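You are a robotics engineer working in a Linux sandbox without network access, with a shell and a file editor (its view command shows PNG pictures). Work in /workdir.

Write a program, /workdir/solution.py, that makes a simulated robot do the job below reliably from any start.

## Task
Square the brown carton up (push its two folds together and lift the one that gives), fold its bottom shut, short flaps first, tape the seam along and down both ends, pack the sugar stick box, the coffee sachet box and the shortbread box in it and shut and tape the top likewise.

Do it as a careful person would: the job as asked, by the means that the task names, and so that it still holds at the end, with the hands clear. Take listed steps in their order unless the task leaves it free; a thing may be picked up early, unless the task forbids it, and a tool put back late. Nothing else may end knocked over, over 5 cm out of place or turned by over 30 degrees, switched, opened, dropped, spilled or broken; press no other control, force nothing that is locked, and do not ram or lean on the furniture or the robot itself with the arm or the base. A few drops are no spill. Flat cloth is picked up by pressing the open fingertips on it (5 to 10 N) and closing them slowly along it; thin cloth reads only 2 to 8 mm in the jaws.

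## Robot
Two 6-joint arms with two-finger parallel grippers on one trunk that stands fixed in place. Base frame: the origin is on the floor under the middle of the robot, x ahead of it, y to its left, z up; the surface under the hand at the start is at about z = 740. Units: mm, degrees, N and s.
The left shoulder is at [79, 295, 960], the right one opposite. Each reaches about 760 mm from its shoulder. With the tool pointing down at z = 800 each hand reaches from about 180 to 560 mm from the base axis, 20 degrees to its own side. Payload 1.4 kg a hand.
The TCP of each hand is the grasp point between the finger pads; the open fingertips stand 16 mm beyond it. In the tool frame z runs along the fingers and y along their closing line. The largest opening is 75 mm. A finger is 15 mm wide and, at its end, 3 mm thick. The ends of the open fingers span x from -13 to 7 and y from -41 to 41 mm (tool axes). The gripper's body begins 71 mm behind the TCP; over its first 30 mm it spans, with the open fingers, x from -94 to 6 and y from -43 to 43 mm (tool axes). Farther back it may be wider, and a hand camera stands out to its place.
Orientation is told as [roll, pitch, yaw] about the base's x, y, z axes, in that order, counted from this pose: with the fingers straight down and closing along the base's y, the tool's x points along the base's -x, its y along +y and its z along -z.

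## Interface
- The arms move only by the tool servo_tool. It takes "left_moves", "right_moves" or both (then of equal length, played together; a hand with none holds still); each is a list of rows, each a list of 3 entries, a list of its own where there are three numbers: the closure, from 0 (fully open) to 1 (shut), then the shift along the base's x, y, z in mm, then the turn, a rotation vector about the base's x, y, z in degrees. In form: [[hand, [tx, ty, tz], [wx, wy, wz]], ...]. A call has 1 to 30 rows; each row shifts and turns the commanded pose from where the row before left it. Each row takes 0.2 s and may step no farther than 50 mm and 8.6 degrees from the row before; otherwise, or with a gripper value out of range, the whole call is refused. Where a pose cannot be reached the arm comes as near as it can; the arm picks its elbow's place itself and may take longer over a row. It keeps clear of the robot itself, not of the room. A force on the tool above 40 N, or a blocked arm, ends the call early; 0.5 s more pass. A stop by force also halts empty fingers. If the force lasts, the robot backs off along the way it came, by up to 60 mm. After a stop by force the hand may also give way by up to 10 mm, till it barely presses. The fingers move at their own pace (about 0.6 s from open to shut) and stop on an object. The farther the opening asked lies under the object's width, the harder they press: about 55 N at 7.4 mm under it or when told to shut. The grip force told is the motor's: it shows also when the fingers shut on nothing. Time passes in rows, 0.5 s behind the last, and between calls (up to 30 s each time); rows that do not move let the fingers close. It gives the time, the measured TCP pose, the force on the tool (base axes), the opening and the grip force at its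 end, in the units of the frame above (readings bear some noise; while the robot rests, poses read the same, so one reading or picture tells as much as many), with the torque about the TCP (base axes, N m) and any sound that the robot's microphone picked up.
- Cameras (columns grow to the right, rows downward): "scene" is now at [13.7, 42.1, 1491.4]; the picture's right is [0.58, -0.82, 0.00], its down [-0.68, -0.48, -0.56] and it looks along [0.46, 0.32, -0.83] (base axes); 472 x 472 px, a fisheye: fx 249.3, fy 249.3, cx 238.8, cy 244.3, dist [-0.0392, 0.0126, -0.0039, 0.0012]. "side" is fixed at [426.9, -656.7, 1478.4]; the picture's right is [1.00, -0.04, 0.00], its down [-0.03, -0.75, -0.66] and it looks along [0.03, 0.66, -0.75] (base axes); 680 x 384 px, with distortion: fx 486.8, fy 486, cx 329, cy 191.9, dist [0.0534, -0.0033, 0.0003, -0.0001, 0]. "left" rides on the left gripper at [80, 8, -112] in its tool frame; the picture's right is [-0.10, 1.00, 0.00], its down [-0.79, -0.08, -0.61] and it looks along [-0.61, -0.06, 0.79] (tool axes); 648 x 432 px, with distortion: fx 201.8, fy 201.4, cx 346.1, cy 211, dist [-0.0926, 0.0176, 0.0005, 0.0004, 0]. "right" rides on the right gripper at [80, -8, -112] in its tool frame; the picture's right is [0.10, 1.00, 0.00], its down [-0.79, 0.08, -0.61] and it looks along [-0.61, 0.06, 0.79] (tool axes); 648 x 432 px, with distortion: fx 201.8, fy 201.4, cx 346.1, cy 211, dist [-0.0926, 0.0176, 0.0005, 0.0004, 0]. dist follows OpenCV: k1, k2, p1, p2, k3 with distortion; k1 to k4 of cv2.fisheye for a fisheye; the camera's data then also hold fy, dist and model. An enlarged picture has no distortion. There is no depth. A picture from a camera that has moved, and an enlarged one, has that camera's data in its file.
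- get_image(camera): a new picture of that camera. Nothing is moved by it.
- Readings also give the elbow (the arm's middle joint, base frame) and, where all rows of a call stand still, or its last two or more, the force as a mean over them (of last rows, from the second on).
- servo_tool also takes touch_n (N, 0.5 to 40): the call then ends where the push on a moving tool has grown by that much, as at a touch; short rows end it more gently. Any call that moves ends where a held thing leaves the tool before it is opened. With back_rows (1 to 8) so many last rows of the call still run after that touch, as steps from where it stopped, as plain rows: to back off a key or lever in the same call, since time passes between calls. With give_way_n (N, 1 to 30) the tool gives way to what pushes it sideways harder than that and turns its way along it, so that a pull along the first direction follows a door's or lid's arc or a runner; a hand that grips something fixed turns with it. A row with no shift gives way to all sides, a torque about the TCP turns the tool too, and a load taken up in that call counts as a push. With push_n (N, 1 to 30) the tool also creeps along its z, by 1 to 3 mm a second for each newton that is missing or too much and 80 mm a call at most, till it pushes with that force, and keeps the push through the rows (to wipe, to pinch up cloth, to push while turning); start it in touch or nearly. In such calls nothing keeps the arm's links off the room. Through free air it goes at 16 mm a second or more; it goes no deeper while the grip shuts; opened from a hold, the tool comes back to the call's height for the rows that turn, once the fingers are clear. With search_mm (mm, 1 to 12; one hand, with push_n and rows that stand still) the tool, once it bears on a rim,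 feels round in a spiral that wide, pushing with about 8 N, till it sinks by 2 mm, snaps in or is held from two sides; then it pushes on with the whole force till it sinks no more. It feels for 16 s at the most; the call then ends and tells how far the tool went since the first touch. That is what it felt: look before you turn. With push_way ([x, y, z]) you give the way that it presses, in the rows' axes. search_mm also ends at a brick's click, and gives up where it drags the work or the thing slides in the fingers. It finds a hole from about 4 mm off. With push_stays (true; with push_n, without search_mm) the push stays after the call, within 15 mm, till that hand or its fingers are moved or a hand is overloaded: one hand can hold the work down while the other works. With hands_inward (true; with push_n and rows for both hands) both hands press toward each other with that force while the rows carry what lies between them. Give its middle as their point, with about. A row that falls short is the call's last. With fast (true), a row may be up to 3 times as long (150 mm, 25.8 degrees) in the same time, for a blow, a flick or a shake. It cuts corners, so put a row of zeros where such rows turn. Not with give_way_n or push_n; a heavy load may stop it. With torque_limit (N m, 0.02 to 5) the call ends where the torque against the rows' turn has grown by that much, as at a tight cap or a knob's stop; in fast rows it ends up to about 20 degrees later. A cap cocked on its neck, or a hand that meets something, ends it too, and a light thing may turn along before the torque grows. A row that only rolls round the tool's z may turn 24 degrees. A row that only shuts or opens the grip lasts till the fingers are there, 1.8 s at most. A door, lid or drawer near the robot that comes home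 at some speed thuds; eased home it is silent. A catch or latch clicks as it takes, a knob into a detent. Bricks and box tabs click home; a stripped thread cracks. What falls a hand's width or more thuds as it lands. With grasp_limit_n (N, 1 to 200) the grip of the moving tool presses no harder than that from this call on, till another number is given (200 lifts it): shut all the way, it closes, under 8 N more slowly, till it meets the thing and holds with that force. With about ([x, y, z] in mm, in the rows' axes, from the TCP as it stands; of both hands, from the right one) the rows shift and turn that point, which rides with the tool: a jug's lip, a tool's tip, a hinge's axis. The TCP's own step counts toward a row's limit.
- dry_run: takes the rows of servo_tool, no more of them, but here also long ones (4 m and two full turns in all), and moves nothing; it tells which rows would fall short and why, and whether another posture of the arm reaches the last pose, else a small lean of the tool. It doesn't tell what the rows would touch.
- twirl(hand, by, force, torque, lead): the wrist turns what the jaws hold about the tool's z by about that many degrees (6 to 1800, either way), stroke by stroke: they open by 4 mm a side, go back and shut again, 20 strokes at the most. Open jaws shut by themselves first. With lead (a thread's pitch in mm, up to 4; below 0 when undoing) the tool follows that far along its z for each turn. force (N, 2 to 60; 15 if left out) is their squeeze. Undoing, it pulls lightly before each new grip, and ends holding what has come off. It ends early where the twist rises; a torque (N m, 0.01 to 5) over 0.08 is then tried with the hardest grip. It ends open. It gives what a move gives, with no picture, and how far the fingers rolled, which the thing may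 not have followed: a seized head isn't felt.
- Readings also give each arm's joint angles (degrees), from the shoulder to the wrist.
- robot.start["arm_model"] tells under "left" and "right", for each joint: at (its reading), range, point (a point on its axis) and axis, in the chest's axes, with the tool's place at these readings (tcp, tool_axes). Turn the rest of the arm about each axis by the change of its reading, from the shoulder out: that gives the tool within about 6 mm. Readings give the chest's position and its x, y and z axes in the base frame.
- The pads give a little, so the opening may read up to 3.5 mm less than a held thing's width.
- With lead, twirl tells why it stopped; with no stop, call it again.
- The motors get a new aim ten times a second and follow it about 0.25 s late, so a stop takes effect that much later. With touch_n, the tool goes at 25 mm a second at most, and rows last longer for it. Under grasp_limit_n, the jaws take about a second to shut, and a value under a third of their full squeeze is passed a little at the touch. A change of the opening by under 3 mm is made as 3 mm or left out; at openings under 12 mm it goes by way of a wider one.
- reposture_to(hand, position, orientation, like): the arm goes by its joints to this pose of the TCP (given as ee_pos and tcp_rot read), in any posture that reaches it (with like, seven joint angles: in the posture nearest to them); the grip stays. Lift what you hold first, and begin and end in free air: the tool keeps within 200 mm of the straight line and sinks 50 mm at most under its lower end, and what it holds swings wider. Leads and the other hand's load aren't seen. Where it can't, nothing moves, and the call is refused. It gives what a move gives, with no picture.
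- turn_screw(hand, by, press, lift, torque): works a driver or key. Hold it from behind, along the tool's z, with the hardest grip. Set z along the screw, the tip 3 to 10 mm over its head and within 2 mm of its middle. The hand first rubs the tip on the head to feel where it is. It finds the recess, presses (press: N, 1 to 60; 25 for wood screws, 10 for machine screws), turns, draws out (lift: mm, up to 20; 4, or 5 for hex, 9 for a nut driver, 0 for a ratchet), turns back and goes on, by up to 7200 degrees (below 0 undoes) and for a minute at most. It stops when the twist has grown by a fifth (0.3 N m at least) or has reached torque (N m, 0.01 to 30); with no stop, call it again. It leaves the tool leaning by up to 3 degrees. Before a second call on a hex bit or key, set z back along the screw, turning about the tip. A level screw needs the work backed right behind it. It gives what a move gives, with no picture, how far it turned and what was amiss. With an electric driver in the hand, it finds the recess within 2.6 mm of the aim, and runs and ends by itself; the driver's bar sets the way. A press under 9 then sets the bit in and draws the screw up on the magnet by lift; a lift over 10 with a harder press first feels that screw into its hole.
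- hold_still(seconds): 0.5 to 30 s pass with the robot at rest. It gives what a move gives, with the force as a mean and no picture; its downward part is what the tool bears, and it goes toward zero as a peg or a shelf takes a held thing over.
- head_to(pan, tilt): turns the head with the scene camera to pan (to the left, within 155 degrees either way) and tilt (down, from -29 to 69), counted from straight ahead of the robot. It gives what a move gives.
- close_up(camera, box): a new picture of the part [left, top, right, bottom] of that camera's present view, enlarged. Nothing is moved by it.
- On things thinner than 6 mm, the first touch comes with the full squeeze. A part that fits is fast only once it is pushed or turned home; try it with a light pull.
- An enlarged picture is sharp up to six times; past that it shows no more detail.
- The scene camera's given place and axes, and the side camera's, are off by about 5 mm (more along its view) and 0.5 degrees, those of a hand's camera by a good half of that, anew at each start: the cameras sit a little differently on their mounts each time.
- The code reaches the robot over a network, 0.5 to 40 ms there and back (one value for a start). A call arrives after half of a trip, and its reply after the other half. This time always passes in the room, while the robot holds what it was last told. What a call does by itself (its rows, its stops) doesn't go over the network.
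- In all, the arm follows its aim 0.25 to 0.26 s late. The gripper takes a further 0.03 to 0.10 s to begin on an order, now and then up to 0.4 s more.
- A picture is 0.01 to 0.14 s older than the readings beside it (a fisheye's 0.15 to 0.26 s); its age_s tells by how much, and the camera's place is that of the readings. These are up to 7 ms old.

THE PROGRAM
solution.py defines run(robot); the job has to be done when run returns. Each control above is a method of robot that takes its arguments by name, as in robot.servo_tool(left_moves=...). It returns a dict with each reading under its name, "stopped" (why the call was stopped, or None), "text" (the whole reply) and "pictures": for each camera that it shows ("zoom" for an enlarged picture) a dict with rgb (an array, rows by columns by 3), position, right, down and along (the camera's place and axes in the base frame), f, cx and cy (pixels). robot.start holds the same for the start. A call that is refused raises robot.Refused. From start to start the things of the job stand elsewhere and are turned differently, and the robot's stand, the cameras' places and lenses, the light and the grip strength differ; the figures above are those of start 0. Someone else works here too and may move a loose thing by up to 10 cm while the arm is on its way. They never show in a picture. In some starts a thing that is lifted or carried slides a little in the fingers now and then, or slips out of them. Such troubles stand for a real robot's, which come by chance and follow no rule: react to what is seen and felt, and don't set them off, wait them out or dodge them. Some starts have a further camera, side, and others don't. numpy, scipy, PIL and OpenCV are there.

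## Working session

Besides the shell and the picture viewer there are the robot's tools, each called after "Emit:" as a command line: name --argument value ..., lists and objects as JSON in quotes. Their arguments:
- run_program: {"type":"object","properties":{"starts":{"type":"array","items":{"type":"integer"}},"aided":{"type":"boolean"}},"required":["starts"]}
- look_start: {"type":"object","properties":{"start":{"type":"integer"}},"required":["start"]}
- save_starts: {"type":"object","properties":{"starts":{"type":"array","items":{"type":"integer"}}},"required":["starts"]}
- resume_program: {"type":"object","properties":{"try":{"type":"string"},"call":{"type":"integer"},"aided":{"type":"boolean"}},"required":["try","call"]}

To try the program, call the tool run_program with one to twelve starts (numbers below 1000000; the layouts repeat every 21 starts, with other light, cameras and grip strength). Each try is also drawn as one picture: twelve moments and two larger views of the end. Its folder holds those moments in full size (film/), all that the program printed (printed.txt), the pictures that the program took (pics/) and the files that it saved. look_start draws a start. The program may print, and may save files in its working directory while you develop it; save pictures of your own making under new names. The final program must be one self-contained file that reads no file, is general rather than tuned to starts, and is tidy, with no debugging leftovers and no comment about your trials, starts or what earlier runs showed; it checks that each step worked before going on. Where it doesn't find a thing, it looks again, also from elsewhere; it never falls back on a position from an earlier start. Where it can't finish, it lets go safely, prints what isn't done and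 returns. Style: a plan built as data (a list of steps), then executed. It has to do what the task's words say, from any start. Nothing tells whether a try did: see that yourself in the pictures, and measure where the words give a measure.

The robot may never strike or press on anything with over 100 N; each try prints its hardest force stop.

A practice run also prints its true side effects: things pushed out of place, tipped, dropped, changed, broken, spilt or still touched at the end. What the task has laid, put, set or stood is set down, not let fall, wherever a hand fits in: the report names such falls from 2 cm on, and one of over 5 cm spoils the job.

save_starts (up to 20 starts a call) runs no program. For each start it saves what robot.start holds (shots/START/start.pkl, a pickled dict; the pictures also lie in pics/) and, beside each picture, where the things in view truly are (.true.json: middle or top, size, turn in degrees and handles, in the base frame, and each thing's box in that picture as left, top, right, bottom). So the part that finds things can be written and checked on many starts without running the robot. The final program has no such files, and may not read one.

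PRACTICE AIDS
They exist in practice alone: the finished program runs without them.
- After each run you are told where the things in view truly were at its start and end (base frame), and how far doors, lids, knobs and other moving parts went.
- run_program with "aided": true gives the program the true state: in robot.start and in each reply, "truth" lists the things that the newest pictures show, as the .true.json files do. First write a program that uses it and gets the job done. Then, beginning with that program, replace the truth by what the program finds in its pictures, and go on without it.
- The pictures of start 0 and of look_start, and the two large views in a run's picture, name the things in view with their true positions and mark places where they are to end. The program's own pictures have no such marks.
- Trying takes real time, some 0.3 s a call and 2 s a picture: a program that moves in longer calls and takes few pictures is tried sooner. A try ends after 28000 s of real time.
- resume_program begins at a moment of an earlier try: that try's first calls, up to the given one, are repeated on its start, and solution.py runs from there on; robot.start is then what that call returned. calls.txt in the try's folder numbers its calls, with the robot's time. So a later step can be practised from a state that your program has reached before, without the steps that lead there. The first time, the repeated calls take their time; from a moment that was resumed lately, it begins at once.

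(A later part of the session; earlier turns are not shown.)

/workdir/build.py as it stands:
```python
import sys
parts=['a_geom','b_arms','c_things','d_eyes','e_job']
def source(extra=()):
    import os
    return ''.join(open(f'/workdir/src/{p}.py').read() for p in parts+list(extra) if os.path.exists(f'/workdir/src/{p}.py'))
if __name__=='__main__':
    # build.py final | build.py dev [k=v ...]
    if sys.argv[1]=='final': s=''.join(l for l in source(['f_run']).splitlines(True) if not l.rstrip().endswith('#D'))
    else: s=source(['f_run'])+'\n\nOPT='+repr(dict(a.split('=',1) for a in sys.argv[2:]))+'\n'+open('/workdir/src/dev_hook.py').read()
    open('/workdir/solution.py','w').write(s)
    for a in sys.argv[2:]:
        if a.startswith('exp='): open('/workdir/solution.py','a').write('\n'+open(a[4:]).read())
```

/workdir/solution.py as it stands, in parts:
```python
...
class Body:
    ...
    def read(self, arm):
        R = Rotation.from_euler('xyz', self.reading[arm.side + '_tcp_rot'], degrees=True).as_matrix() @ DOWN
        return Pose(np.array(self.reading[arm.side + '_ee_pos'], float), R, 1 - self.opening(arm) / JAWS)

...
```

```bash
cd /workdir && cat src/e_job.py
```

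```text
# ---------------------------------------------------------------- the job

def close_to(pose, other, distance=10.0, angle=5.0):
    return np.linalg.norm(pose.p - other.p) < distance and np.linalg.norm(turn_between(pose.R, other.R)) < angle


def wedge(carton, pitch, lean):
    """Fingers coming down from over the carton's left end, closing across it."""
    return rot(carton.a, pitch) @ rot(carton.n, -lean) @ pointing(-Z, -carton.a)


def on_left_flap(carton, angle, force=0.0, gap=0.0):
    radius, pitch, lean, swing = lookup(angle, [(30, 69, 16, 38, 16), (60, 65, 14, 38, 12), (90, 62, 8, 35, 5), (120, 64, 2, 30, 0), (150, 70, 0, 26, 0)])
    return pressing(carton.flap('left'), angle, radius, 0 * Z, rot(Z, swing) @ wedge(carton, pitch, lean), force, gap, 0.75)


def on_right_flap(carton, angle, force=0.0, gap=0.0):
    direction, tilt, roll = lookup(angle, [(10, 78, 26, -62), (98, 100, 18, -75)])
    return pressing(carton.flap('right'), angle, 62, 46 * carton.n, tilted(carton.yaw + direction, tilt, roll), force, gap)


def on_front_flap(carton, angle, force=0.0, gap=0.0):
    return pressing(carton.flap('front'), angle, np.interp(angle, (30, 90), (66, 58)), 60 * carton.a, tilted(carton.yaw + 115, 42), force, gap)


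def on_back_flap(carton, angle, force=0.0, gap=0.0):
    """Parted jaws, the farther finger on the back flap and the nearer one over the front flap."""
    flap, spot = carton.flap('back'), np.array([0, 26, 14.0])
    point = flap.hinge - 75 * carton.a + 61 * flap.along(angle) + (4 + gap) * flap.outward(angle)
    return placed(point, wedge(carton, -8, 44), spot, PARTED).pushing(-flap.outward(angle) * force * 72 / 61, spot)


def over_both_flaps(carton, pitch=0.0):
    return placed(carton.on_top(-75, 0, 6), wedge(carton, pitch, 42), grip=PARTED)


def by_long_flap(carton, side, angle=0.0):
    return pinching(carton.flap(side), angle, -103 * carton.a, 68 * carton.a, 65)


def by_handle(carton, angle=0.0, side='back'):
    """The grasp on a long flap by which the open carton is held and carried."""
    return pinching(carton.flap(side), angle, -30 * carton.a, 50 * carton.a, 68)


def by_right_flap(carton, angle=0.0):
    return pinching(carton.flap('right'), angle, 0 * Z, 35 * carton.n)


def box_grasp(box, way, lean):
    """Jaws across a box, the fingers leaning along it, one way or the other."""
    along = way * box.axes[:, 0]
    R = rot(np.cross(Z, along), -lean) @ pointing(-Z, -along)
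    return Pose(box.centre + (box.size[2] / 2 - 8) * Z - 8 * along, R, OPEN)


def dragging(arm, point, force=0 * Z):
    """One fingertip of the parted jaws on top of a thing, the arm stretched as need be."""
    R, spot = tilted(heading(point - arm.base), 25, -55 * arm.sign), TIP + [0, 17 * arm.sign, 0]
    pose = arm.eased(placed(point, R, spot, 0.6), spot, 10)
    return arm.firmly(pose, force, spot, 72) if force.any() else pose


def towing(box, way, direction):
    """Where a fingertip tows a box by one end, and where its middle gets. It swings round gently, as a pull across the box would tip it."""
    axis, arm = heading(way * box.axes[:, 0]), box.size[0] / 2 - 38
    swing = np.clip(wrapped(direction - axis), -45, 45)
    point = box.centre + box.axes @ [way * arm, -way * swing / 5, box.size[2] / 2]
    for _ in range(11):
        yield point, point - arm * toward(axis)
        swing = np.clip(wrapped(direction - axis), -45, 45)
        point, axis = point + 20 * toward(axis + swing), axis + swing / 4


# where the carton is worked on and the gun is laid (x, y, yaw): with room enough, and with the instruction sheet close by
PLACES = {'squaring': [(432, -218, -78), (385, -225, -87)], 'folding': [(440, -80, -42), (408, -140, -50)],
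          'taping': [(440, -80, -35), (378, -162, -52)], 'lying': [(466, -77, -50), (432, -100, -64)],
          'packing': [(426, -62, -42), (405, -105, -47)], 'gun': [(455, -422, 55), (385, -490, 45)]}
# how far the roller lies across the seam from where the joints tell, by the gun's lean
WRIST_GIVE = [(-22, -8), (12, 0), (35, 3), (54, 9)]
FACING = -8
# joint angles, like those of the job, at which each hand's camera is shown the things on the table
POSTURES = {
    'left': [(45, 55, 52, 62, 90, 40), (20, 40, 80, 40, 85, -15), (15, 30, 100, 25, 50, 5), (35, 25, 105, 15, 70, 70),
             (60, 15, 130, -30, 110, 90), (55, 20, 105, 35, 110, 40), (40, 20, 115, 10, 105, 10), (45, 25, 105, 15, 105, -45),
             (40, 5, 145, -25, 110, -5), (65, -5, 160, -25, 130, -65), (35, -10, 135, 15, 105, 15), (30, 0, 145, -15, 90, 25)],
    'right': [(-35, 40, 85, 60, 70, 80), (5, 20, 110, 25, 95, -30), (20, 25, 100, 40, 100, 0), (30, 30, 100, 0, 75, -20),
              (85, 5, 145, -40, 150, 65), (30, 40, 75, 55, 60, -100), (25, 30, 100, 45, 40, -95), (20, 35, 90, 40, 50, -55),
              (0, 40, 70, 65, 100, -65), (-20, 35, 80, 60, 60, -55), (-25, 45, 80, 30, 40, -45), (-35, 40, 85, 30, 45, -105)]}
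BRACE = 0.85
PACKING_LEAN = 22
LEANS = (PACKING_LEAN, 30, 42, 6)
# where each box goes: across the carton, how far the hand leans off the wall, and on which other box
PACKING = {'sugar stick box': (37, 8, None), 'coffee sachet box': (-33, -7, None), 'shortbread box': (-30, -4, 'coffee sachet box')}


class Job:
    def __init__(self, robot):
        self.body = Body(robot)
        self.left, self.right = self.body.arms
        self.go, self.move = self.body.go, self.body.move
        self.eyes = Eyes(self.body)
        self.room = self.carton = self.gun = self.gun_home = self.gun_hold = self.gun_in_hand = self.box_in_hand = None
        self.goods, self.packed, self.strokes = {}, {}, 0
        self.offset = self.trim = 0 * Z

    # ------------------------------------------------------------ looking and getting there

    def obstacles(self):
        things = [self.gun, *self.goods.values(), *(self.room.fixtures if self.room else [])]
        return [box for box in things if box is not None] + (self.carton.panels() if self.carton else [])

    def travel(self, arm, goal):
        self.body.travel(arm, goal, self.obstacles())

    def park(self, *arms):
        for arm in arms or self.body.arms:
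            goal = Pose(np.array([260, -520.0 * arm.sign, 980]), tilted(-25 * arm.sign, 25), OPEN)
            if not close_to(arm.pose, goal):
                self.travel(arm, goal)

    def gripping(self, arm):
        return arm.aim.grip == SHUT and self.body.opening(arm) > 1.2

    def idle(self, arm):
        return not arm.pose.wrench.any() and not self.gripping(arm)

    def search(self, what, see, known):
        """What a look finds. Failing that, look all over the table and from elsewhere, idle hands out of the way."""
        thing = see(not known)
        for pan in (FACING, FACING + 25, FACING - 25):
            if thing is not None:
                return thing
            for arm in filter(self.idle, self.body.arms):
                self.park(arm)
            self.eyes.face(pan)
            thing = see(True)
            if pan != FACING:
                self.eyes.face(FACING)
        if thing is None:
            raise Trouble(f'the {what} is not to be seen')
        return thing

    def see_carton(self):
        self.carton = self.search('carton', partial(self.eyes.carton, self.carton), self.carton)
        return self.carton

    def see_gun(self):
        self.gun = self.search('tape gun', partial(self.eyes.gun, self.gun), self.gun)
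        return self.gun

    def see_goods(self):
        guesses = {name: self.goods.get(name) for name in GOODS if name not in self.packed}
        self.goods = self.search(' or '.join(guesses), partial(self.eyes.goods, guesses, self.carton), all(guesses.values()))
        return self.goods

    def see_things(self):
        return np.array([thing.centre for thing in (self.see_carton(), *self.see_goods().values(), self.see_gun())])

    def approach(self, see, poses):
        """Bring hands to their poses by a thing, and follow it if it has been moved meanwhile."""
        for _ in range(5):
            thing = see()
            behind = {arm: pose for arm, pose in poses(thing).items() if not close_to(arm.pose, pose, 15, 7)}
            if not behind:
                return thing
            for arm, pose in behind.items():
                self.travel(arm, pose)
        raise Trouble('the thing does not stay in its place')

    def rise(self, arm):
        """Lift a hand that is in or by the carton straight up over its flaps."""
        if self.carton and np.linalg.norm((arm.pose.p - self.carton.centre)[:2]) < 170:
            self.go(arm, arm.eased(arm.pose.shifted(max(0, self.carton.centre[2] + 175 - arm.pose.p[2]) * Z)))

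    def let_go(self):
        """Put down what the hands hold, and take them clear."""
        for arm in self.body.arms[::-1]:
            pose, push = self.body.measured(arm).gripping(arm.aim.grip), arm.pose.wrench[:3]
            if self.body.opening(arm) < 12:
                arm.unload()
            with suppress(Trouble):
                if len(arm.load):
                    self.go(arm, arm.bearing(pose), arm.bearing(arm.eased(pose.shifted(70 * Z))))
                elif self.gripping(arm):
                    self.go(arm, pose, *[pose.gripping(HALF)] * 2, arm.eased(pose.gripping(HALF).backed(70)))
                else:
                    self.go(arm, pose, arm.eased(pose.shifted(-70 * unit(push)) if push.any() else pose.backed(70)))
                self.rise(arm)
            if len(arm.load):
                with suppress(Trouble):
                    self.rest_gun() if arm is self.right else self.put_box(*self.box_in_hand)
        for arm in self.body.arms:
            with suppress(Trouble):
                self.park(arm)

    def together(self, stages, **options):
        """Lead both hands through stages, each of which has a pose for either."""
        self.move({arm: [stage[arm] for stage in stages] for arm in self.body.arms}, **options)

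    def settle(self, arm, pose):
        """Correct the aim until the hand has really got to a pose; gives the correction."""
        shift = np.zeros(3)
        for _ in range(3):
            self.go(arm, pose.shifted(shift), step=12)
            error = pose.p - self.body.measured(arm).p
            if np.linalg.norm(error) < 4:
                break
            if np.linalg.norm(error) > 30:
                raise Trouble(f'the {arm.side} hand is held back')
            shift = shift + error
        return shift

    # ------------------------------------------------------------ holding flaps

    def shut_on_flap(self, arm, *path):
        try:
            self.go(arm, *path, grasp_limit_n=200)
        except Slipped:
            self.go(arm, path[-1], step=10)
        if not 1.2 < self.body.opening(arm) < 6:
            raise Trouble(f'the {arm.side} hand has not got the flap (jaws at {self.body.opening(arm)} mm)')

    def take_flap(self, arm, pose):
        self.go(arm, pose.backed(45).gripping(OPEN), pose.gripping(OPEN))
        self.shut_on_flap(arm, pose.gripping(HALF), pose)

    def leave_flap(self, arm, back=80):
        pose = arm.pose.relaxed().gripping(0.55)
        self.go(arm, arm.pose.relaxed(), pose, pose, pose.backed(back))

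    def bend(self, arm, grasp, start, end):
        self.go(arm, *[grasp(angle) for angle in np.linspace(start, end, 6)[1:]], turn=4.5)
        hand = self.body.measured(arm)  #D
        print('   bend', start, end, self.body.opening(arm), (hand.p - arm.pose.p).round(), np.linalg.norm(turn_between(hand.R, arm.pose.R)).round())  #D
        if not 1.2 < self.body.opening(arm) < 7.5:
            raise Trouble('the flap does not bend')

    def crease(self, side, start):
        """Bend the long flap in the left hand so far in, and for so long, that it stays half shut."""
        grasp = partial(by_long_flap, self.carton, side)
        self.bend(self.left, grasp, start, 66)
        self.carton.flaps[side] = 37.0
        self.body.wait(10)
        self.bend(self.left, grasp, 66, 38)
        self.leave_flap(self.left, 75)

    def push_flap(self, arm, touch, start, end, brace=BRACE):
        """Push a flap over as hard as it takes, while the other hand holds the carton against a share of the push."""
        base = self.body.arms[arm is self.left]
        holding, shift, extra = base.pose, 0 * Z, 0.0
        trace = []  #D
        rest = self.body.measured(base).p
        self.go(arm, touch(start, 0, 4), step=8)
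        for angle in np.linspace(start, end, round((end - start) / 12) + 1):
            for _ in range(3):
                pose = touch(angle, np.interp(angle - start, (0, 12 + start / 2, 45, 120), (3.5, 8.5, 8.5, 5)) + extra)
                against = holding.pushing(-brace * pose.wrench[:3] * [1, 1, 0], holding.R.T @ (pose.p + pose.R @ TIP - holding.p))
                self.move({arm: [pose.shifted(shift)], base: [against]}, step=10)
                lag = pose.p - self.body.measured(arm).p + self.body.measured(base).p - rest
                push = unit(pose.wrench[:3])
                behind = lag @ push
                if np.linalg.norm(lag - min(behind, 0) * push) > 35:
                    raise Trouble('the flap is stuck')
                extra = np.clip(extra + behind / 6, -2, 5) if angle > start else 0.0
                shift = 0.8 * shift + 0.5 * (lag - behind * push)
                trace.append(round(behind))  #D
                if behind < 8:
                    break
        print('   push', start, end, trace)  #D
        self.go(base, holding)
        return shift

    # ------------------------------------------------------------ steps

    def survey(self):
        self.park()
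        self.eyes.face(FACING)
        self.eyes.learn_wood()
        self.eyes.calibrate()
        self.room = self.eyes.room()
        self.see_things()
        self.gun_home = self.gun

    def calibrate_hand(self, side):
        """Learn where a hand truly is from what its camera shows in many postures."""
        body, arm = self.body, getattr(self, side)
        views, hands, before = [], [], self.see_things()
        for posture in np.array(POSTURES[side], float):
            if arm.gaps([posture], OPEN, self.obstacles()).min() > 25:
                self.travel(arm, arm.pose_at(posture, OPEN))
                body.wait(.5)
                views.append(self.eyes.hand_view(arm))
                hands.append(body.read(arm))
        self.park(arm)
        if np.linalg.norm(self.see_things() - before, axis=1).max() > 8:
            raise Trouble('a thing has been moved meanwhile')
        fit = self.eyes.calibrate_hand(arm, views, hands, self.carton, self.goods, self.gun)
        print('   hand', side, len(views), round(fit, 2), arm.offsets, np.linalg.norm([arm.error(q)[:3] for q in arm.postures], axis=1).round())  #D
        body.resync(arm, OPEN)
        if fit < .6:
            raise Trouble(f'the {side} hand sees the things elsewhere than the head does')

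    def best_grasp(self, box, leans, others):
        """The way and lean at which the left hand takes a box best, or None."""
< truncated lines 308-695 >
...ht, gun_grasp(gun, hold)
        self.go(right, pose.backed(70).gripping(OPEN), pose.gripping(OPEN))
        self.go(right, pose.gripping(HALF), pose, grasp_limit_n=200)
        if not 17 < self.body.opening(right) < 28:
            raise Trouble('the right hand has not got the gun')
        right.load = np.c_[in_hand(GUN_BALLS[:, :3], hold), GUN_BALLS[:, 3]]
        right.weight, right.mass_centre, self.gun = GUN_WEIGHT, in_hand(GUN_MASS, hold), None
        self.gun_hold = hold

    def leave_gun(self, place):
        right, pose = self.right, self.right.pose.relaxed().gripping(0.2)
        self.go(right, pose, pose, right.eased(pose.shifted(80 * Z)))
        right.unload()
        self.gun = place

    def gun_stand(self):
        x, y, yaw = self.spot('gun')
        return on_table(max(x, self.room.front + 145), y, yaw, GUN_SIZE)

    def lay_gun_aside(self):
        """Move the gun to the right if it lies where the carton is to be squared up."""
        place, gun = self.squaring_place(), self.see_gun()
        space = on_table(place.x, place.y, place.yaw, (500, 290, 100))
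        while space.distance(np.concatenate(gun_outline(gun.centre, gun.axes))).min() <= 0:
            gun = replace(gun, centre=gun.centre + 30 * place.a)
        self.move_gun(gun)

    def lay_gun_ready(self):
        self.move_gun(self.gun_stand())

    def put_gun_back(self):
        self.move_gun(self.gun_home)

    def spread_long_flaps(self):
        """Bend the long flaps a little outward, as one that leans in bars the short ones."""
        left, right = self.left, self.right
        carton = self.bring_to_fold()
        self.go(right, by_right_flap(carton).pushing(-6 * Z))
        for side in ('back', 'front'):
            grasp = partial(by_handle, carton, side=side)
            if self.idle(left):
                self.travel(left, grasp().backed(75).gripping(OPEN))
                self.take_flap(left, grasp())
            self.bend(left, grasp, 0, -20)
            self.body.wait(5)
            self.bend(left, grasp, -20, -4)
            self.leave_flap(left)
        self.leave_flap(right)
        self.park()

    def bring_to_fold(self):
        """Draw the carton to its place by the back flap, and take the right flap as well."""
        left, right = self.left, self.right
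        self.carton = replace(self.take_handle().between(self.place('folding'), 1), corner=90.0)
        self.go(left, by_handle(self.carton), step=10, turn=3)
        self.settle(left, by_handle(self.carton))
        carton = self.carton = replace(self.see_carton(), corner=90.0)
        if carton.tip or not carton.near(self.place('folding'), 35, 10):
            raise Trouble('the carton does not come to its place')
        self.go(left, by_handle(carton, -4))
        self.travel(right, by_right_flap(carton).backed(75).gripping(OPEN))
        self.take_flap(right, by_right_flap(carton))
        return carton

    def fold_left_flap(self):
        """Bend the left flap in so far that it stays shut, while the right hand holds the carton by the right one."""
        left, right = self.left, self.right
        carton = self.bring_to_fold()
        self.bend(right, lambda angle: by_right_flap(carton, angle), 0, 22)
        carton.flaps = dict(carton.flaps, right=22.0)
        self.leave_flap(left)
        self.travel(left, on_left_flap(carton, 0, 0, 35))
        carton.flaps['left'] = 146.0
        self.push_flap(left, partial(on_left_flap, carton), 0, 146)
        self.body.wait(15)
        self.go(left, *[on_left_flap(carton, angle, 0, 4) for angle in np.linspace(146, 80, 5)],
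                on_left_flap(carton, 60, 0, 30), on_left_flap(carton, 30, 0, 50), step=12)
        carton.flaps['left'] = 86.0

    def fold_right_flap(self):
        """Hold the right flap down until the front flap has come over it."""
        left, right = self.left, self.right
        carton = self.see_carton() if self.idle(right) else self.carton
        if carton.flaps['front']:
            return
        self.travel(left, by_long_flap(carton, 'front').backed(75).gripping(OPEN))
        self.take_flap(left, by_long_flap(carton, 'front'))
        if not self.idle(right):
            self.bend(right, lambda angle: by_right_flap(carton, angle), 22, 10)
            self.leave_flap(right, 60)
        carton.flaps['right'] = 10.0
        self.travel(right, on_right_flap(carton, 10, 0, 28))
        carton.flaps['right'] = 98.0
        self.push_flap(right, partial(on_right_flap, carton), 10, 98)
        self.body.wait(8)
        self.bend(left, lambda angle: by_long_flap(carton, 'front', angle), 0, 32)
        self.go(right, on_right_flap(carton, 90, 0, 4), right.eased(on_right_flap(carton, 90).shifted(85 * Z), TIP), step=15)
        carton.flaps['right'] = 86.0
        self.crease('front', 32)

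    def press_front_flap(self, brace):
        right, carton = self.right, self.carton
        carton.flaps['front'] = 37.0
        self.travel(right, on_front_flap(carton, 36, 0, 30))
        carton.flaps['front'] = 90.0
        self.push_flap(right, partial(on_front_flap, carton), 36, 90, brace)
        self.go(right, on_front_flap(carton, 90, 12), step=8)

    def fold_long_flaps(self):
        """Turn the carton for taping, press the front flap down with the right hand, and crease the back one."""
        left = self.left
        if self.carton.flaps['back']:
            return
        carton = self.approach(self.see_carton, lambda carton: {left: by_long_flap(carton, 'back').backed(75).gripping(OPEN)})
        self.take_flap(left, by_long_flap(carton, 'back'))
        self.carton = carton.between(self.place('taping'), 1)
        self.go(left, by_long_flap(self.carton, 'back'), step=10, turn=2)
        self.press_front_flap(BRACE)
        self.crease('back', 0)

    def hold_flaps_shut(self):
        """Press the back flap down beside the front one, and level the left hand on both by feeling each."""
        left, right, carton = self.left, self.right, self.see_carton()
        carton.flaps['back'] = 37.0
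        if self.idle(right):
            self.press_front_flap(0)
        self.travel(left, on_back_flap(carton, 36, 0, 22))
        carton.flaps['back'] = 90.0
        shift = self.push_flap(left, partial(on_back_flap, carton), 36, 90, 0) * [1, 1, 0]

        def fingertips(pitch):
            self.go(left, left.firmly(over_both_flaps(carton, pitch).shifted(shift), -22 * Z), turn=4)
            hand = self.body.measured(left)
            return [(hand.p + hand.R @ (TIP + side * 26 * Y) - carton.on_top())[2] for side in (1, -1)]

        far, near = fingertips(-9)[0], fingertips(7)[1]
        print('   tips', round(far, 1), round(near, 1))  #D
        if max(far, near) > 25 or abs(far - near) > 12:
            raise Trouble('the long flaps do not shut')
        fingertips(far - near - 1.3)
        self.go(right, on_front_flap(carton, 80, 0, 20), on_front_flap(carton, 60, 0, 40), step=25)

    def roller(self, u, above, lean, force=0 * Z, across=0.0):
        """The right hand's pose that has the gun's roller at a place by the carton's top."""
        across = across - lookup(lean, WRIST_GIVE)[0] + (0, 6, -6)[self.strokes % 3]
        (spot, hold), point = self.gun_in_hand, self.carton.on_top(u, across, above) + self.offset + self.trim
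        poses = [placed(point, hanging(-self.carton.a, lean + more) @ hold, spot) for more in range(0, 14, 2)]
        pose = next((pose for pose in poses if self.right.margin(pose) > 8), poses[-1])
        return self.right.bearing(pose).pushing(force, spot)

    def draw(self, *stages, step=8):
        """Lead the roller through stages. Where it strays, trim the aim; where it bears on the carton, note the surface."""
        self.go(self.right, *[self.roller(*stage) for stage in stages], step=step)
        hand, pose = self.body.measured(self.right), self.right.pose
        error = pose.p - self.trim - hand.p + (pose.R - hand.R) @ self.gun_in_hand[0]
        if np.linalg.norm(error) > 35:
            raise Trouble('the tape gun is held back')
        push = unit(stages[-1][3]) if np.any(stages[-1][3:4]) else 0 * Z
        self.offset = self.offset - push * (error @ push)
        self.trim = self.trim + 0.8 * (error - push * (error @ push))
        return np.linalg.norm(error)

    def bring_roller(self, *stages):
        """Draw through the air, until the roller is really at the last stage."""
        for _ in range(4):
            if self.draw(*stages) < 3.5:
                return
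            stages = stages[-1:]

    def lift_gun(self):
        """Take the gun, and find how it sits in the fingers by setting its roller on the top, off the seam."""
        right = self.right
        gun = self.approach(self.see_gun, lambda gun: {right: gun_grasp(gun, FROM_AHEAD).backed(80).gripping(OPEN)})
        self.take_gun(gun, FROM_AHEAD)
        self.go(right, *[right.bearing(right.pose.shifted(height * Z)) for height in (40, 90)])
        self.gun_in_hand = in_hand(GUN_ROLLER, FROM_AHEAD), FROM_AHEAD
        self.offset = self.trim = 0 * Z
        self.travel(right, self.roller(85, 50, 12, across=-48))
        self.go(right, self.roller(85, 25, 12, across=-48), self.roller(85, 2, 12, -2 * Z, -48), step=7)
        self.body.wait(1)
        hand, (spot, hold) = self.body.measured(right), self.gun_in_hand
        seen = self.eyes.roller(hand, hand.p + hand.R @ spot, hand.R @ hold.T, self.see_carton().on_top(above=ROLLER_RADIUS)[2])
        if seen is None:
            raise Trouble('the roller is not to be seen on the carton')
        point, axes = seen
        if np.linalg.norm(point - hand.p - hand.R @ spot) > 42:
            raise Trouble('the gun has slid in the fingers')
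        self.gun_in_hand = hand.R.T @ (point - hand.p), axes.T @ hand.R
        self.go(right, self.roller(90, 35, 12, across=-40), self.roller(170, 35, 0), self.roller(158, -50, -22))

    def tape_seam(self):
        """Draw tape up the right end, along the seam and down the left end."""
        left, carton, draw = self.left, self.carton, self.draw
        a, n, end = carton.a, carton.n, LENGTH / 2 + BOARD + ROLLER_RADIUS
        for side in (0, 7, -7, 14, -14):
            self.bring_roller((end + 14, -50, -22, 0 * Z, side))
            self.bring_roller((end + 10, -45, -22, 0 * Z, side))
            self.body.sounds = ''
            draw((end, -44, -22, 0 * Z, side), (end, -43, -22, -5 * a, side), step=5)
            draw((end, -30, -22, -6 * a, side), step=4)
            if 'rip' in self.body.sounds:
                break
            draw((end + 14, -34, -22, 0 * Z, side))
        else:
            raise Trouble('the tape does not take')
        for height in (-56, -30, -10):
            draw((end, height, -22, -5.5 * a, side), step=4)
        self.go(self.right, self.roller(end, 8, -22, -5 * a, side), self.roller(end, 22, -22, -4 * a, side), step=5)
        self.bring_roller((100, 30, -10), (104, 24, 18))
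        draw((104, 8, 18), (104, 8, 18), (104, 12, 18, -2 * Z), (104, 12, 18, -6 * Z), step=5)
        draw((114, 12, 18, -6 * Z), step=4)
        draw((82, 12, 18, -6 * Z), step=4)
        draw((52, 12, 20, -6 * Z), step=4)
        lifted = left.pose.relaxed().shifted(8 * Z)
        hold = placed(carton.on_top(-30, 68, 3), tilted(carton.yaw - 45, 52, -45))
        self.go(left, lifted, lifted, lifted.shifted(-35 * a), lifted.shifted(40 * n - 70 * a + 20 * Z).gripping(HALF),
                hold.shifted(70 * n - 60 * a + 35 * Z), hold.shifted(20 * n + 35 * Z), hold.shifted(15 * Z),
                left.firmly(hold, -22 * Z), step=25)
        self.see_carton()
        draw((-36, 12, 35, -6 * Z), step=4)
        draw((-100, 12, 46, -6 * Z), step=4)
        draw((-117, 12, 48, -6 * Z), step=4)
        self.bring_roller((-118, 18, 50), (-end - 14, 20, 52))
        self.bring_roller((-end - 12, -12, 54))
        draw((-end, -12, 54), (-end, -12, 54, 5.2 * a))
        draw((-end, -32, 54, 5.2 * a), step=4)
        draw((-end, -52, 54, 5.2 * a), step=4)
        self.go(self.right, self.roller(-end, -50, 35, 3 * a), turn=3)
        draw((-end - 30, -50, 35))
        self.go(left, hold.shifted(15 * Z), hold.shifted(70 * n - 60 * a + 35 * Z))
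        self.park(left)

    def rest_gun(self):
        right, stand = self.right, self.gun_stand()
        if len(right.load):
            pose = gun_grasp(stand, self.gun_hold)
            self.travel(right, pose.shifted(90 * Z))
            self.go(right, right.bearing(pose.shifted(25 * Z)), pose.shifted(2 * Z), step=15)
            self.leave_gun(stand)
        self.park(right)

    def check_tape(self):
        right, carton = self.right, self.see_carton()
        bare = self.eyes.bare_top(carton)
        self.travel(right, Pose(carton.on_top(235, -60, 70), tilted(carton.yaw + 90, 60, -30), OPEN))
        self.body.wait(.5)
        bare += self.eyes.bare_end(carton, right)
        self.park(right)
        self.strokes = self.strokes + 1 if bare else 0
        if bare:
            raise Trouble(f'{bare} mm of the seam are bare')
        self.carton.taped = True


# ---------------------------------------------------------------- the plan

@dataclass(eq=False)
class Step:
    """Something to do, and the steps that lead up to it again after trouble."""
    name: str
    action: Callable
    lead_up: list = field(default_factory=list)


def shutting(end):
    """The steps that fold and tape one end of the carton."""
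    ready = Step('lay the tape gun ready', Job.lay_gun_ready)
    hold = Step(f'hold the {end} shut', Job.hold_flaps_shut)
    lift = Step(f'take the tape gun to the {end}', Job.lift_gun, [ready, hold])
    tape = Step(f'tape the {end}', Job.tape_seam, [ready, hold, lift])
    rest = Step(f'lay the tape gun beside the {end}', Job.rest_gun)
    return [ready,
            Step(f'fold the left {end} flap', Job.fold_left_flap, [Step(f'spread the long {end} flaps', Job.spread_long_flaps)]),
            Step(f'fold the right {end} flap', Job.fold_right_flap),
            Step(f'fold the long {end} flaps', Job.fold_long_flaps),
            hold, lift, tape, rest,
            Step(f'see that the {end} is taped', Job.check_tape, [ready, hold, lift, tape, rest])]


CLEARING = [Step('set the goods ready', Job.tidy_goods), Step('lay the tape gun aside', Job.lay_gun_aside),
            Step('slide the carton into place', Job.slide_carton)]
TIPPING = Step('tip the carton over', Job.lay_down)
PLAN = [
    Step('look round', Job.survey),
    *[Step(f'calibrate the {side} hand', partial(Job.calibrate_hand, side=side)) for side in POSTURES],
    *CLEARING,
    Step('square the carton up', Job.square_up, CLEARING),
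    Step('stand the carton bottom up', Job.stand_up),
    *shutting('bottom'),
    TIPPING,
    Step('stand the carton top up', Job.stand_up, [TIPPING]),
    *[Step(f'pack the {name}', partial(Job.pack, name=name)) for name in GOODS],
    *shutting('top'),
    Step('put the tape gun back', Job.put_gun_back),
]
```

```bash
cd /workdir && python3 build.py final && wc -l solution.py && python3 -c "import ast;ast.parse(open('solution.py').read())" && md5sum solution.py && cp solution.py v/final_144.py && cp -r src v/src_144 && grep -n "print(" solution.py
```

```text
2042 solution.py
6f69ec53f9b24ac4e32258f59c6e4e96  solution.py
2035:            print(f'Could not {step.name}: {trouble}.')
2039:                print('Not done:', ', '.join(step.name for step in dict.fromkeys(steps)) + '.')
2042:    print('The carton is packed and taped.')
```

Emit:
run_program --starts '[60,61,62,63,64,65]'

```text
start 60: the program ran to its end; ended at 1328 s after 644 calls; force stops 1, the hardest at 40 N; side effects: none; picture: runs/144_start60/film.png
truly, at the start (base frame, mm): brown carton middle [371.0, -82.0, 742.0], turned -90.0 degrees; sugar stick box middle [338.0, 159.0, 758.0], turned -99.0 degrees; brown carton inside top [326.0, -83.0, 828.0], turned -90.0 degrees; coffee sachet box middle [447.0, 171.0, 760.0], turned -47.0 degrees; shortbread box middle [595.0, 96.0, 757.0], turned -176.0 degrees; brown carton front bottom flap middle [277.0, -83.0, 742.0], turned to 0.0 degrees (shut 90.0, open 0.0); brown carton left bottom flap middle [281.0, -48.0, 749.0], turned to 0.0 degrees (shut 90.0, open 0.0); brown carton left wall middle [371.0, -47.0, 749.0], turned to 2.0 degrees (shut 90.0, open 0.0); brown carton back bottom flap middle [278.0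, -253.0, 752.0], turned to 0.0 degrees (shut 90.0, open 0.0); brown carton back wall middle [372.0, -252.0, 752.0], turned to 178.0 degrees (shut 90.0, open 0.0); brown carton left top flap middle [461.0, -47.0, 749.0], turned to 0.0 degrees (shut 90.0, open 0.0); brown carton front top flap middle [465.0, -82.0, 742.0], turned to 0.0 degrees (shut 90.0, open 0.0); brown carton right bottom flap middle [282.0, -288.0, 745.0], turned to -0.0 degrees (shut 90.0, open 0.0); brown carton right wall middle [372.0, -288.0, 745.0], turned to 2.0 degrees (shut 90.0, open 0.0); brown carton back top flap middle [465.0, -252.0, 752.0], turned to 0.0 degrees (shut 90.0, open 0.0); brown carton right top flap middle [462.0, -287.0, 745.0], turned to -0.0 degrees (shut 90.0, open 0.0)
truly, at the end (base frame, mm): brown carton middle [488.0, -9.0, 792.0], turned -35.0 degrees; sugar stick box middle [506.0, -83.0, 765.0], turned -34.0 degrees; brown carton inside top [438.0, -80.0, 748.0], turned -35.0 degrees; coffee sachet box middle [462.0, -143.0, 767.0], turned -35.0 degrees; shortbread box middle [462.0, -141.0, 804.0], turned 146.0 degrees; brown carton back wall middle [393.0, -155.0, 792.0], turned to 92.2 degrees (shut 90.0, open 0.0); red tape gun middle [619.0, -528.0, 769.0], turned 4.0 degrees; brown carton back top flap middle [418.0, -119.0, 843.0], turned to 89.9 degrees (shut 90.0, open 0.0)
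truly, parts that move: brown carton front bottom flap turns from 90 (shut) to 0 (open) degrees: 0 at the start, -0.6 to 90.3 on the way, 90 at the end; brown carton left bottom flap turns from 90 (shut) to 0 (open) degrees: 0 at the start, 0 to 145.3 on the way, 89.7 at the end; brown carton left wall turns from 90 (shut) to 0 (open) degrees: 2 at the start, 2 to 135 on the way, 87.8 at the end; brown carton back bottom flap turns from 90 (shut) to 0 (open) degrees: 0 at the start, -2.7 to 90.3 on the way, 90 at the end; brown carton back wall turns from 90 (shut) to 0 (open) degrees: 178 at the start, 45 to 178 on the way, 92.2 at the end; brown carton left top flap turns from 90 (shut) to 0 (open) degrees: 0 at the start, 0 to 149.4 on the way, 90.8 at the end; brown carton front top flap turns from 90 (shut) to 0 (open) degrees: 0 at the start, -3 to 90.3 on the way, 90 at the end; brown carton right bottom flap turns from 90 (shut) to 0 (open) degrees: -0 at the start, -0.3 to 95.9 on the way, 89.7 at the end
Could not take the tape gun to the bottom: the gun has slid in the fingers.
The carton is packed and taped.

start 61: the program ran to its end; ended at 934 s after 481 calls; force stops 1, the hardest at 40 N; side effects: none; picture: runs/144_start61/film.png
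truly, at the start (base frame, mm): brown carton middle [459.0, -134.0, 742.0], turned -69.0 degrees; sugar stick box middle [308.0, 67.0, 758.0], turned 102.0 degrees; brown carton inside top [418.0, -150.0, 828.0], turned -69.0 degrees; coffee sachet box middle [484.0, 119.0, 760.0], turned -74.0 degrees; shortbread box middle [437.0, 260.0, 757.0], turned -154.0 degrees; brown carton front bottom flap middle [372.0, -167.0, 742.0], turned to 0.0 degrees (shut 90.0, open 0.0); brown carton left bottom flap middle [363.0, -133.0, 749.0], turned to 0.0 degrees (shut 90.0, open 0.0); brown carton back bottom flap middle [433.0, -326.0, 752.0], turned to 0.0 degrees (shut 90.0, open 0.0); brown carton left wall middle [447.0, -101.0, 749.0], turned to 2.0 degrees (shut 90.0, open 0.0); brown carton back wall middle [520.0, -292.0, 752.0], turned to 178.0 degrees (shut 90.0, open 0.0); brown carton front top flap middle [547.0, -100.0, 742.0], turned to 0.0 degrees (shut 90.0, open 0.0); brown carton left top flap middle [531.0, -69.0, 749.0], turned to 0.0 degrees (shut 90.0, open 0.0); brown carton back top flap middle [608.0, -259.0, 752.0], turned to 0.0 degrees (shut 90.0, open 0.0); red tape gun middle [474.0, -510.0, 769.0], turned 14.0 degrees; leaflet middle [795.0, -278.0, 873.0], turned -90.0 degrees
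truly, at the end (base frame, mm): brown carton middle [480.0, -1.0, 792.0], turned -42.0 degrees; sugar stick box middle [488.0, -73.0, 765.0], turned 138.0 degrees; brown carton inside top [422.0, -66.0, 748.0], turned -42.0 degrees; coffee sachet box middle [437.0, -131.0, 767.0], turned -43.0 degrees; shortbread box middle [440.0, -129.0, 804.0], turned 139.0 degrees; brown carton back top flap middle [369.0, -134.0, 886.0], turned to 0.5 degrees (shut 90.0, open 0.0); brown carton back wall middle [368.0, -135.0, 792.0], turned to 92.1 degrees (shut 90.0, open 0.0)
truly, parts that move: brown carton front bottom flap turns from 90 (shut) to 0 (open) degrees: 0 at the start, -1.1 to 90.3 on the way, 90.1 at the end; brown carton left bottom flap turns from 90 (shut) to 0 (open) degrees: 0 at the start, 0 to 145.6 on the way, 89.8 at the end; brown carton back bottom flap turns from 90 (shut) to 0 (open) degrees: 0 at the start, -2.7 to 90.3 on the way, 90 at the end; brown carton left wall turns from 90 (shut) to 0 (open) degrees: 2 at the start, 2 to 135 on the way, 87.9 at the end; brown carton back wall turns from 90 (shut) to 0 (open) degrees: 178 at the start, 45 to 178 on the way, 92.1 at the end; brown carton front top flap turns from 90 (shut) to 0 (open) degrees: 0 at the start, -2.6 to 3.6 on the way, 0.5 at the end; brown carton left top flap turns from 90 (shut) to 0 (open) degrees: 0 at the start, 0 to 0 on the way, -0 at the end; brown carton back top flap turns from 90 (shut) to 0 (open) degrees: 0 at the start, -0.2 to 3.7 on the way, 0.5 at the end
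Could not lay the tape gun beside the bottom: the held thing has left the fingers.
Could not lay the tape gun ready: the right hand cannot reach [ 870. -690.  824.].
Could not lay the tape gun ready: the right hand cannot reach [ 869. -690.  824.].
Could not lay the tape gun ready: the right hand cannot reach [ 869. -690.  824.].
Could not lay the tape gun ready: the right hand cannot reach [ 869. -690.  824.].
Could not lay the tape gun ready: the right hand cannot reach [ 869. -690.  824.].
Not done: lay the tape gun ready, fold the left top flap, fold the right top flap, fold the long top flaps, hold the top shut, take the tape gun to the top, tape the top, lay the tape gun beside the top, see that the top is taped, put the tape gun back.

start 62: the program ran to its end; ended at 1224 s after 595 calls; force stops 0; side effects: none; picture: runs/144_start62/film.png
truly, at the start (base frame, mm): brown carton middle [491.0, -117.0, 742.0], turned -60.0 degrees; sugar stick box middle [393.0, 172.0, 758.0], turned 87.0 degrees; brown carton inside top [453.0, -139.0, 828.0], turned -60.0 degrees; coffee sachet box middle [537.0, 129.0, 760.0], turned -106.0 degrees; shortbread box middle [675.0, 169.0, 757.0], turned 174.0 degrees; brown carton left bottom flap middle [396.0, -132.0, 749.0], turned to 0.0 degrees (shut 90.0, open 0.0); brown carton front bottom flap middle [410.0, -164.0, 742.0], turned to 0.0 degrees (shut 90.0, open 0.0); brown carton left wall middle [473.0, -86.0, 749.0], turned to 2.0 degrees (shut 90.0, open 0.0); brown carton back bottom flap middle [496.0, -311.0, 752.0], turned to 0.0 degrees (shut 90.0, open 0.0); brown carton left top flap middle [551.0, -41.0, 749.0], turned to 0.0 degrees (shut 90.0, open 0.0); brown carton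 front top flap middle [572.0, -69.0, 742.0], turned to 0.0 degrees (shut 90.0, open 0.0); brown carton back wall middle [577.0, -263.0, 752.0], turned to 178.0 degrees (shut 90.0, open 0.0); brown carton right bottom flap middle [517.0, -339.0, 745.0], turned to -0.0 degrees (shut 90.0, open 0.0); brown carton back top flap middle [658.0, -216.0, 752.0], turned to 0.0 degrees (shut 90.0, open 0.0)
truly, at the end (base frame, mm): brown carton middle [485.0, -12.0, 792.0], turned -35.0 degrees; sugar stick box middle [502.0, -85.0, 765.0], turned 144.0 degrees; brown carton inside top [435.0, -83.0, 748.0], turned -35.0 degrees; coffee sachet box middle [462.0, -148.0, 767.0], turned 145.0 degrees; shortbread box middle [460.0, -140.0, 804.0], turned 145.0 degrees; red tape gun middle [540.0, -660.0, 769.0], turned -13.0 degrees; brown carton back wall middle [388.0, -156.0, 792.0], turned to 91.5 degrees (shut 90.0, open 0.0)
truly, parts that move: brown carton left bottom flap turns from 90 (shut) to 0 (open) degrees: 0 at the start, 0 to 141.7 on the way, 89.7 at the end; brown carton front bottom flap turns from 90 (shut) to 0 (open) degrees: 0 at the start, -0.7 to 90.3 on the way, 90 at the end; brown carton left wall turns from 90 (shut) to 0 (open) degrees: 2 at the start, 2 to 135 on the way, 88.5 at the end; brown carton back bottom flap turns from 90 (shut) to 0 (open) degrees: 0 at the start, -2.8 to 90.3 on the way, 90 at the end; brown carton left top flap turns from 90 (shut) to 0 (open) degrees: 0 at the start, 0 to 143.4 on the way, 90 at the end; brown carton front top flap turns from 90 (shut) to 0 (open) degrees: 0 at the start, -2.5 to 90.3 on the way, 90.2 at the end; brown carton back wall turns from 90 (shut) to 0 (open) degrees: 178 at the start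, 45 to 178 on the way, 91.5 at the end; brown carton right bottom flap turns from 90 (shut) to 0 (open) degrees: -0 at the start, -0 to 96.8 on the way, 89.7 at the end
The carton is packed and taped.

start 63: the program ran to its end; ended at 1490 s after 730 calls; force stops 0; side effects: none; picture: runs/144_start63/film.png
truly, at the start (base frame, mm): brown carton middle [418.0, -45.0, 742.0], turned -94.0 degrees; sugar stick box middle [376.0, 278.0, 758.0], turned -68.0 degrees; brown carton inside top [373.0, -42.0, 828.0], turned -94.0 degrees; coffee sachet box middle [395.0, 153.0, 760.0], turned -14.0 degrees; shortbread box middle [524.0, 367.0, 757.0], turned -8.0 degrees; brown carton left bottom flap middle [330.0, -4.0, 749.0], turned to 0.0 degrees (shut 90.0, open 0.0); brown carton front bottom flap middle [324.0, -39.0, 742.0], turned to 0.0 degrees (shut 90.0, open 0.0); brown carton left wall middle [420.0, -10.0, 749.0], turned to 2.0 degrees (shut 90.0, open 0.0); brown carton back bottom flap middle [313.0, -208.0, 752.0], turned to 0.0 degrees (shut 90.0, open 0.0); brown carton right bottom flap middle [315.0, -244.0, 745.0], turned to -0.0 degrees (shut 90.0, open 0.0); brown carton back wall middle [407.0, -214.0, 752.0], turned to 178.0 degrees (shut 90.0, open 0.0); brown carton left top flap middle [510.0, -15.0, 749.0], turned to 0.0 degrees (shut 90.0, open 0.0); brown carton front top flap middle [511.0, -51.0, 742.0], turned to 0.0 degrees (shut 90.0, open 0.0); brown carton right wall middle [405.0, -249.0, 745.0], turned to 2.0 degrees (shut 90.0, open 0.0); brown carton back top flap middle [500.0, -220.0, 752.0], turned to 0.0 degrees (shut 90.0, open 0.0); brown carton right top flap middle [494.0, -255.0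, 745.0], turned to -0.0 degrees (shut 90.0, open 0.0)
truly, at the end (base frame, mm): brown carton middle [493.0, -14.0, 792.0], turned -36.0 degrees; sugar stick box middle [510.0, -84.0, 765.0], turned -35.0 degrees; brown carton inside top [442.0, -84.0, 748.0], turned -36.0 degrees; coffee sachet box middle [464.0, -146.0, 767.0], turned -35.0 degrees; shortbread box middle [462.0, -139.0, 804.0], turned -35.0 degrees; brown carton back wall middle [397.0, -159.0, 792.0], turned to 92.1 degrees (shut 90.0, open 0.0); red tape gun middle [610.0, -422.0, 769.0], turned 3.0 degrees
truly, parts that move: brown carton left bottom flap turns from 90 (shut) to 0 (open) degrees: 0 at the start, 0 to 147 on the way, 89.7 at the end; brown carton front bottom flap turns from 90 (shut) to 0 (open) degrees: 0 at the start, -0.5 to 90.3 on the way, 90 at the end; brown carton left wall turns from 90 (shut) to 0 (open) degrees: 2 at the start, 2 to 135 on the way, 87.9 at the end; brown carton back bottom flap turns from 90 (shut) to 0 (open) degrees: 0 at the start, -3 to 90.3 on the way, 90 at the end; brown carton right bottom flap turns from 90 (shut) to 0 (open) degrees: -0 at the start, -0.1 to 94.7 on the way, 89.7 at the end; brown carton back wall turns from 90 (shut) to 0 (open) degrees: 178 at the start, 45 to 178 on the way, 92.1 at the end; brown carton left top flap turns from 90 (shut) to 0 (open) degrees: 0 at the start, 0 to 143.7 on the way, 90 at the end; brown carton front top flap turns from 90 (shut) to 0 (open) degrees: 0 at the start, -3.3 to 90.3 on the way, 90.2 at the end
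Could not take the tape gun to the top: the held thing has left the fingers.
Could not see that the top is taped: 20 mm of the seam are bare.
The carton is packed and taped.

start 64: the program ran to its end; ended at 1185 s after 574 calls; force stops 0; side effects: none; picture: runs/144_start64/film.png
truly, at the start (base frame, mm): brown carton middle [471.0, -60.0, 742.0], turned -88.0 degrees; sugar stick box middle [330.0, 180.0, 758.0], turned 31.0 degrees; brown carton inside top [427.0, -62.0, 828.0], turned -88.0 degrees; coffee sachet box middle [462.0, 197.0, 760.0], turned -97.0 degrees; shortbread box middle [582.0, 190.0, 757.0], turned 12.0 degrees; brown carton left bottom flap middle [380.0, -29.0, 749.0], turned to 0.0 degrees (shut 90.0, open 0.0); brown carton front bottom flap middle [377.0, -64.0, 742.0], turned to 0.0 degrees (shut 90.0, open 0.0); brown carton back bottom flap middle [385.0, -234.0, 752.0], turned to 0.0 degrees (shut 90.0, open 0.0); brown carton left wall middle [470.0, -25.0, 749.0], turned to 2.0 degrees (shut 90.0, open 0.0); brown carton right bottom flap middle [390.0, -269.0, 745.0], turned to -0.0 degrees (shut 90.0, open 0.0); brown carton back wall middle [478.0, -230.0, 752.0], turned to 178.0 degrees (shut 90.0, open 0.0); brown carton right wall middle [480.0, -265.0, 745.0], turned to 2.0 degrees (shut 90.0, open 0.0); brown carton left top flap middle [559.0, -21.0, 749.0], turned to 0.0 degrees (shut 90.0, open 0.0); brown carton front top flap middle [565.0, -56.0, 742.0], turned to 0.0 degrees (shut 90.0, open 0.0); brown carton back top flap middle [572.0, -226.0, 752.0], turned to 0.0 degrees (shut 90.0, open 0.0); brown carton right top flap middle [570.0, -261.0, 745.0], turned to -0.0 degrees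 (shut 90.0, open 0.0)
truly, at the end (base frame, mm): brown carton middle [485.0, -14.0, 792.0], turned -36.0 degrees; sugar stick box middle [501.0, -87.0, 765.0], turned -35.0 degrees; brown carton inside top [434.0, -84.0, 748.0], turned -36.0 degrees; coffee sachet box middle [459.0, -148.0, 767.0], turned -35.0 degrees; shortbread box middle [460.0, -144.0, 804.0], turned -35.0 degrees; red tape gun middle [603.0, -475.0, 769.0], turned 17.0 degrees; brown carton back wall middle [388.0, -158.0, 792.0], turned to 92.2 degrees (shut 90.0, open 0.0)
truly, parts that move: brown carton left bottom flap turns from 90 (shut) to 0 (open) degrees: 0 at the start, 0 to 143.1 on the way, 89.7 at the end; brown carton front bottom flap turns from 90 (shut) to 0 (open) degrees: 0 at the start, -0.5 to 90.3 on the way, 90 at the end; brown carton back bottom flap turns from 90 (shut) to 0 (open) degrees: 0 at the start, -3 to 90.3 on the way, 90 at the end; brown carton left wall turns from 90 (shut) to 0 (open) degrees: 2 at the start, 2 to 135 on the way, 87.8 at the end; brown carton right bottom flap turns from 90 (shut) to 0 (open) degrees: -0 at the start, -0.1 to 98.8 on the way, 89.7 at the end; brown carton back wall turns from 90 (shut) to 0 (open) degrees: 178 at the start, 45 to 178 on the way, 92.2 at the end; brown carton right wall turns from 90 (shut) to 0 (open) degrees: 2 at the start, 2 to 135 on the way, 87.8 at the end; brown carton left top flap turns from 90 (shut) to 0 (open) degrees: 0 at the start, 0 to 147.8 on the way, 90 at the end
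The carton is packed and taped.

start 65: the program ran to its end; ended at 1202 s after 594 calls; force stops 0; side effects: none; picture: runs/144_start65/film.png
truly, at the start (base frame, mm): brown carton middle [339.0, -45.0, 742.0], turned -90.0 degrees; sugar stick box middle [318.0, 294.0, 758.0], turned 85.0 degrees; brown carton inside top [294.0, -45.0, 828.0], turned -90.0 degrees; coffee sachet box middle [410.0, 192.0, 760.0], turned -80.0 degrees; shortbread box middle [564.0, 231.0, 757.0], turned -20.0 degrees; brown carton left bottom flap middle [249.0, -9.0, 749.0], turned to 0.0 degrees (shut 90.0, open 0.0); brown carton front bottom flap middle [245.0, -44.0, 742.0], turned to 0.0 degrees (shut 90.0, open 0.0); brown carton left wall middle [339.0, -10.0, 749.0], turned to 2.0 degrees (shut 90.0, open 0.0); brown carton back bottom flap middle [244.0, -214.0, 752.0], turned to 0.0 degrees (shut 90.0, open 0.0); brown carton back wall middle [338.0, -215.0, 752.0], turned to 178.0 degrees (shut 90.0, open 0.0); brown carton left top flap middle [429.0, -10.0, 749.0], turned to 0.0 degrees (shut 90.0, open 0.0); brown carton front top flap middle [433.0, -45.0, 742.0], turned to 0.0 degrees (shut 90.0, open 0.0); brown carton right bottom flap middle [248.0, -249.0, 745.0], turned to -0.0 degrees (shut 90.0, open 0.0); brown carton right wall middle [338.0, -250.0, 745.0], turned to 2.0 degrees (shut 90.0, open 0.0); brown carton back top flap middle [432.0, -215.0, 752.0], turned to 0.0 degrees (shut 90.0, open 0.0); brown carton right top flap middle [428.0, -250.0, 745.0], turned to -0.0 degrees (shut 90.0, open 0.0)
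truly, at the end (base frame, mm): brown carton middle [494.0, -10.0, 792.0], turned -36.0 degrees; sugar stick box middle [511.0, -82.0, 765.0], turned -35.0 degrees; brown carton inside top [443.0, -80.0, 748.0], turned -36.0 degrees; coffee sachet box middle [468.0, -145.0, 767.0], turned -35.0 degrees; shortbread box middle [467.0, -141.0, 804.0], turned -35.0 degrees; red tape gun middle [428.0, -488.0, 769.0], turned 32.0 degrees; brown carton back wall middle [398.0, -155.0, 792.0], turned to 92.2 degrees (shut 90.0, open 0.0)
truly, parts that move: brown carton left bottom flap turns from 90 (shut) to 0 (open) degrees: 0 at the start, 0 to 145.3 on the way, 89.7 at the end; brown carton front bottom flap turns from 90 (shut) to 0 (open) degrees: 0 at the start, -0.5 to 90.3 on the way, 90 at the end; brown carton left wall turns from 90 (shut) to 0 (open) degrees: 2 at the start, 2 to 135 on the way, 87.8 at the end; brown carton back bottom flap turns from 90 (shut) to 0 (open) degrees: 0 at the start, -3.1 to 90.3 on the way, 90 at the end; brown carton back wall turns from 90 (shut) to 0 (open) degrees: 178 at the start, 45 to 178 on the way, 92.2 at the end; brown carton left top flap turns from 90 (shut) to 0 (open) degrees: 0 at the start, 0 to 147.3 on the way, 89.9 at the end; brown carton front top flap turns from 90 (shut) to 0 (open) degrees: 0 at the start, -3 to 90.3 on the way, 90.2 at the end; brown carton right bottom flap turns from 90 (shut) to 0 (open) degrees: -0 at the start, -0 to 92 on the way, 89.7 at the end
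The carton is packed and taped.
```

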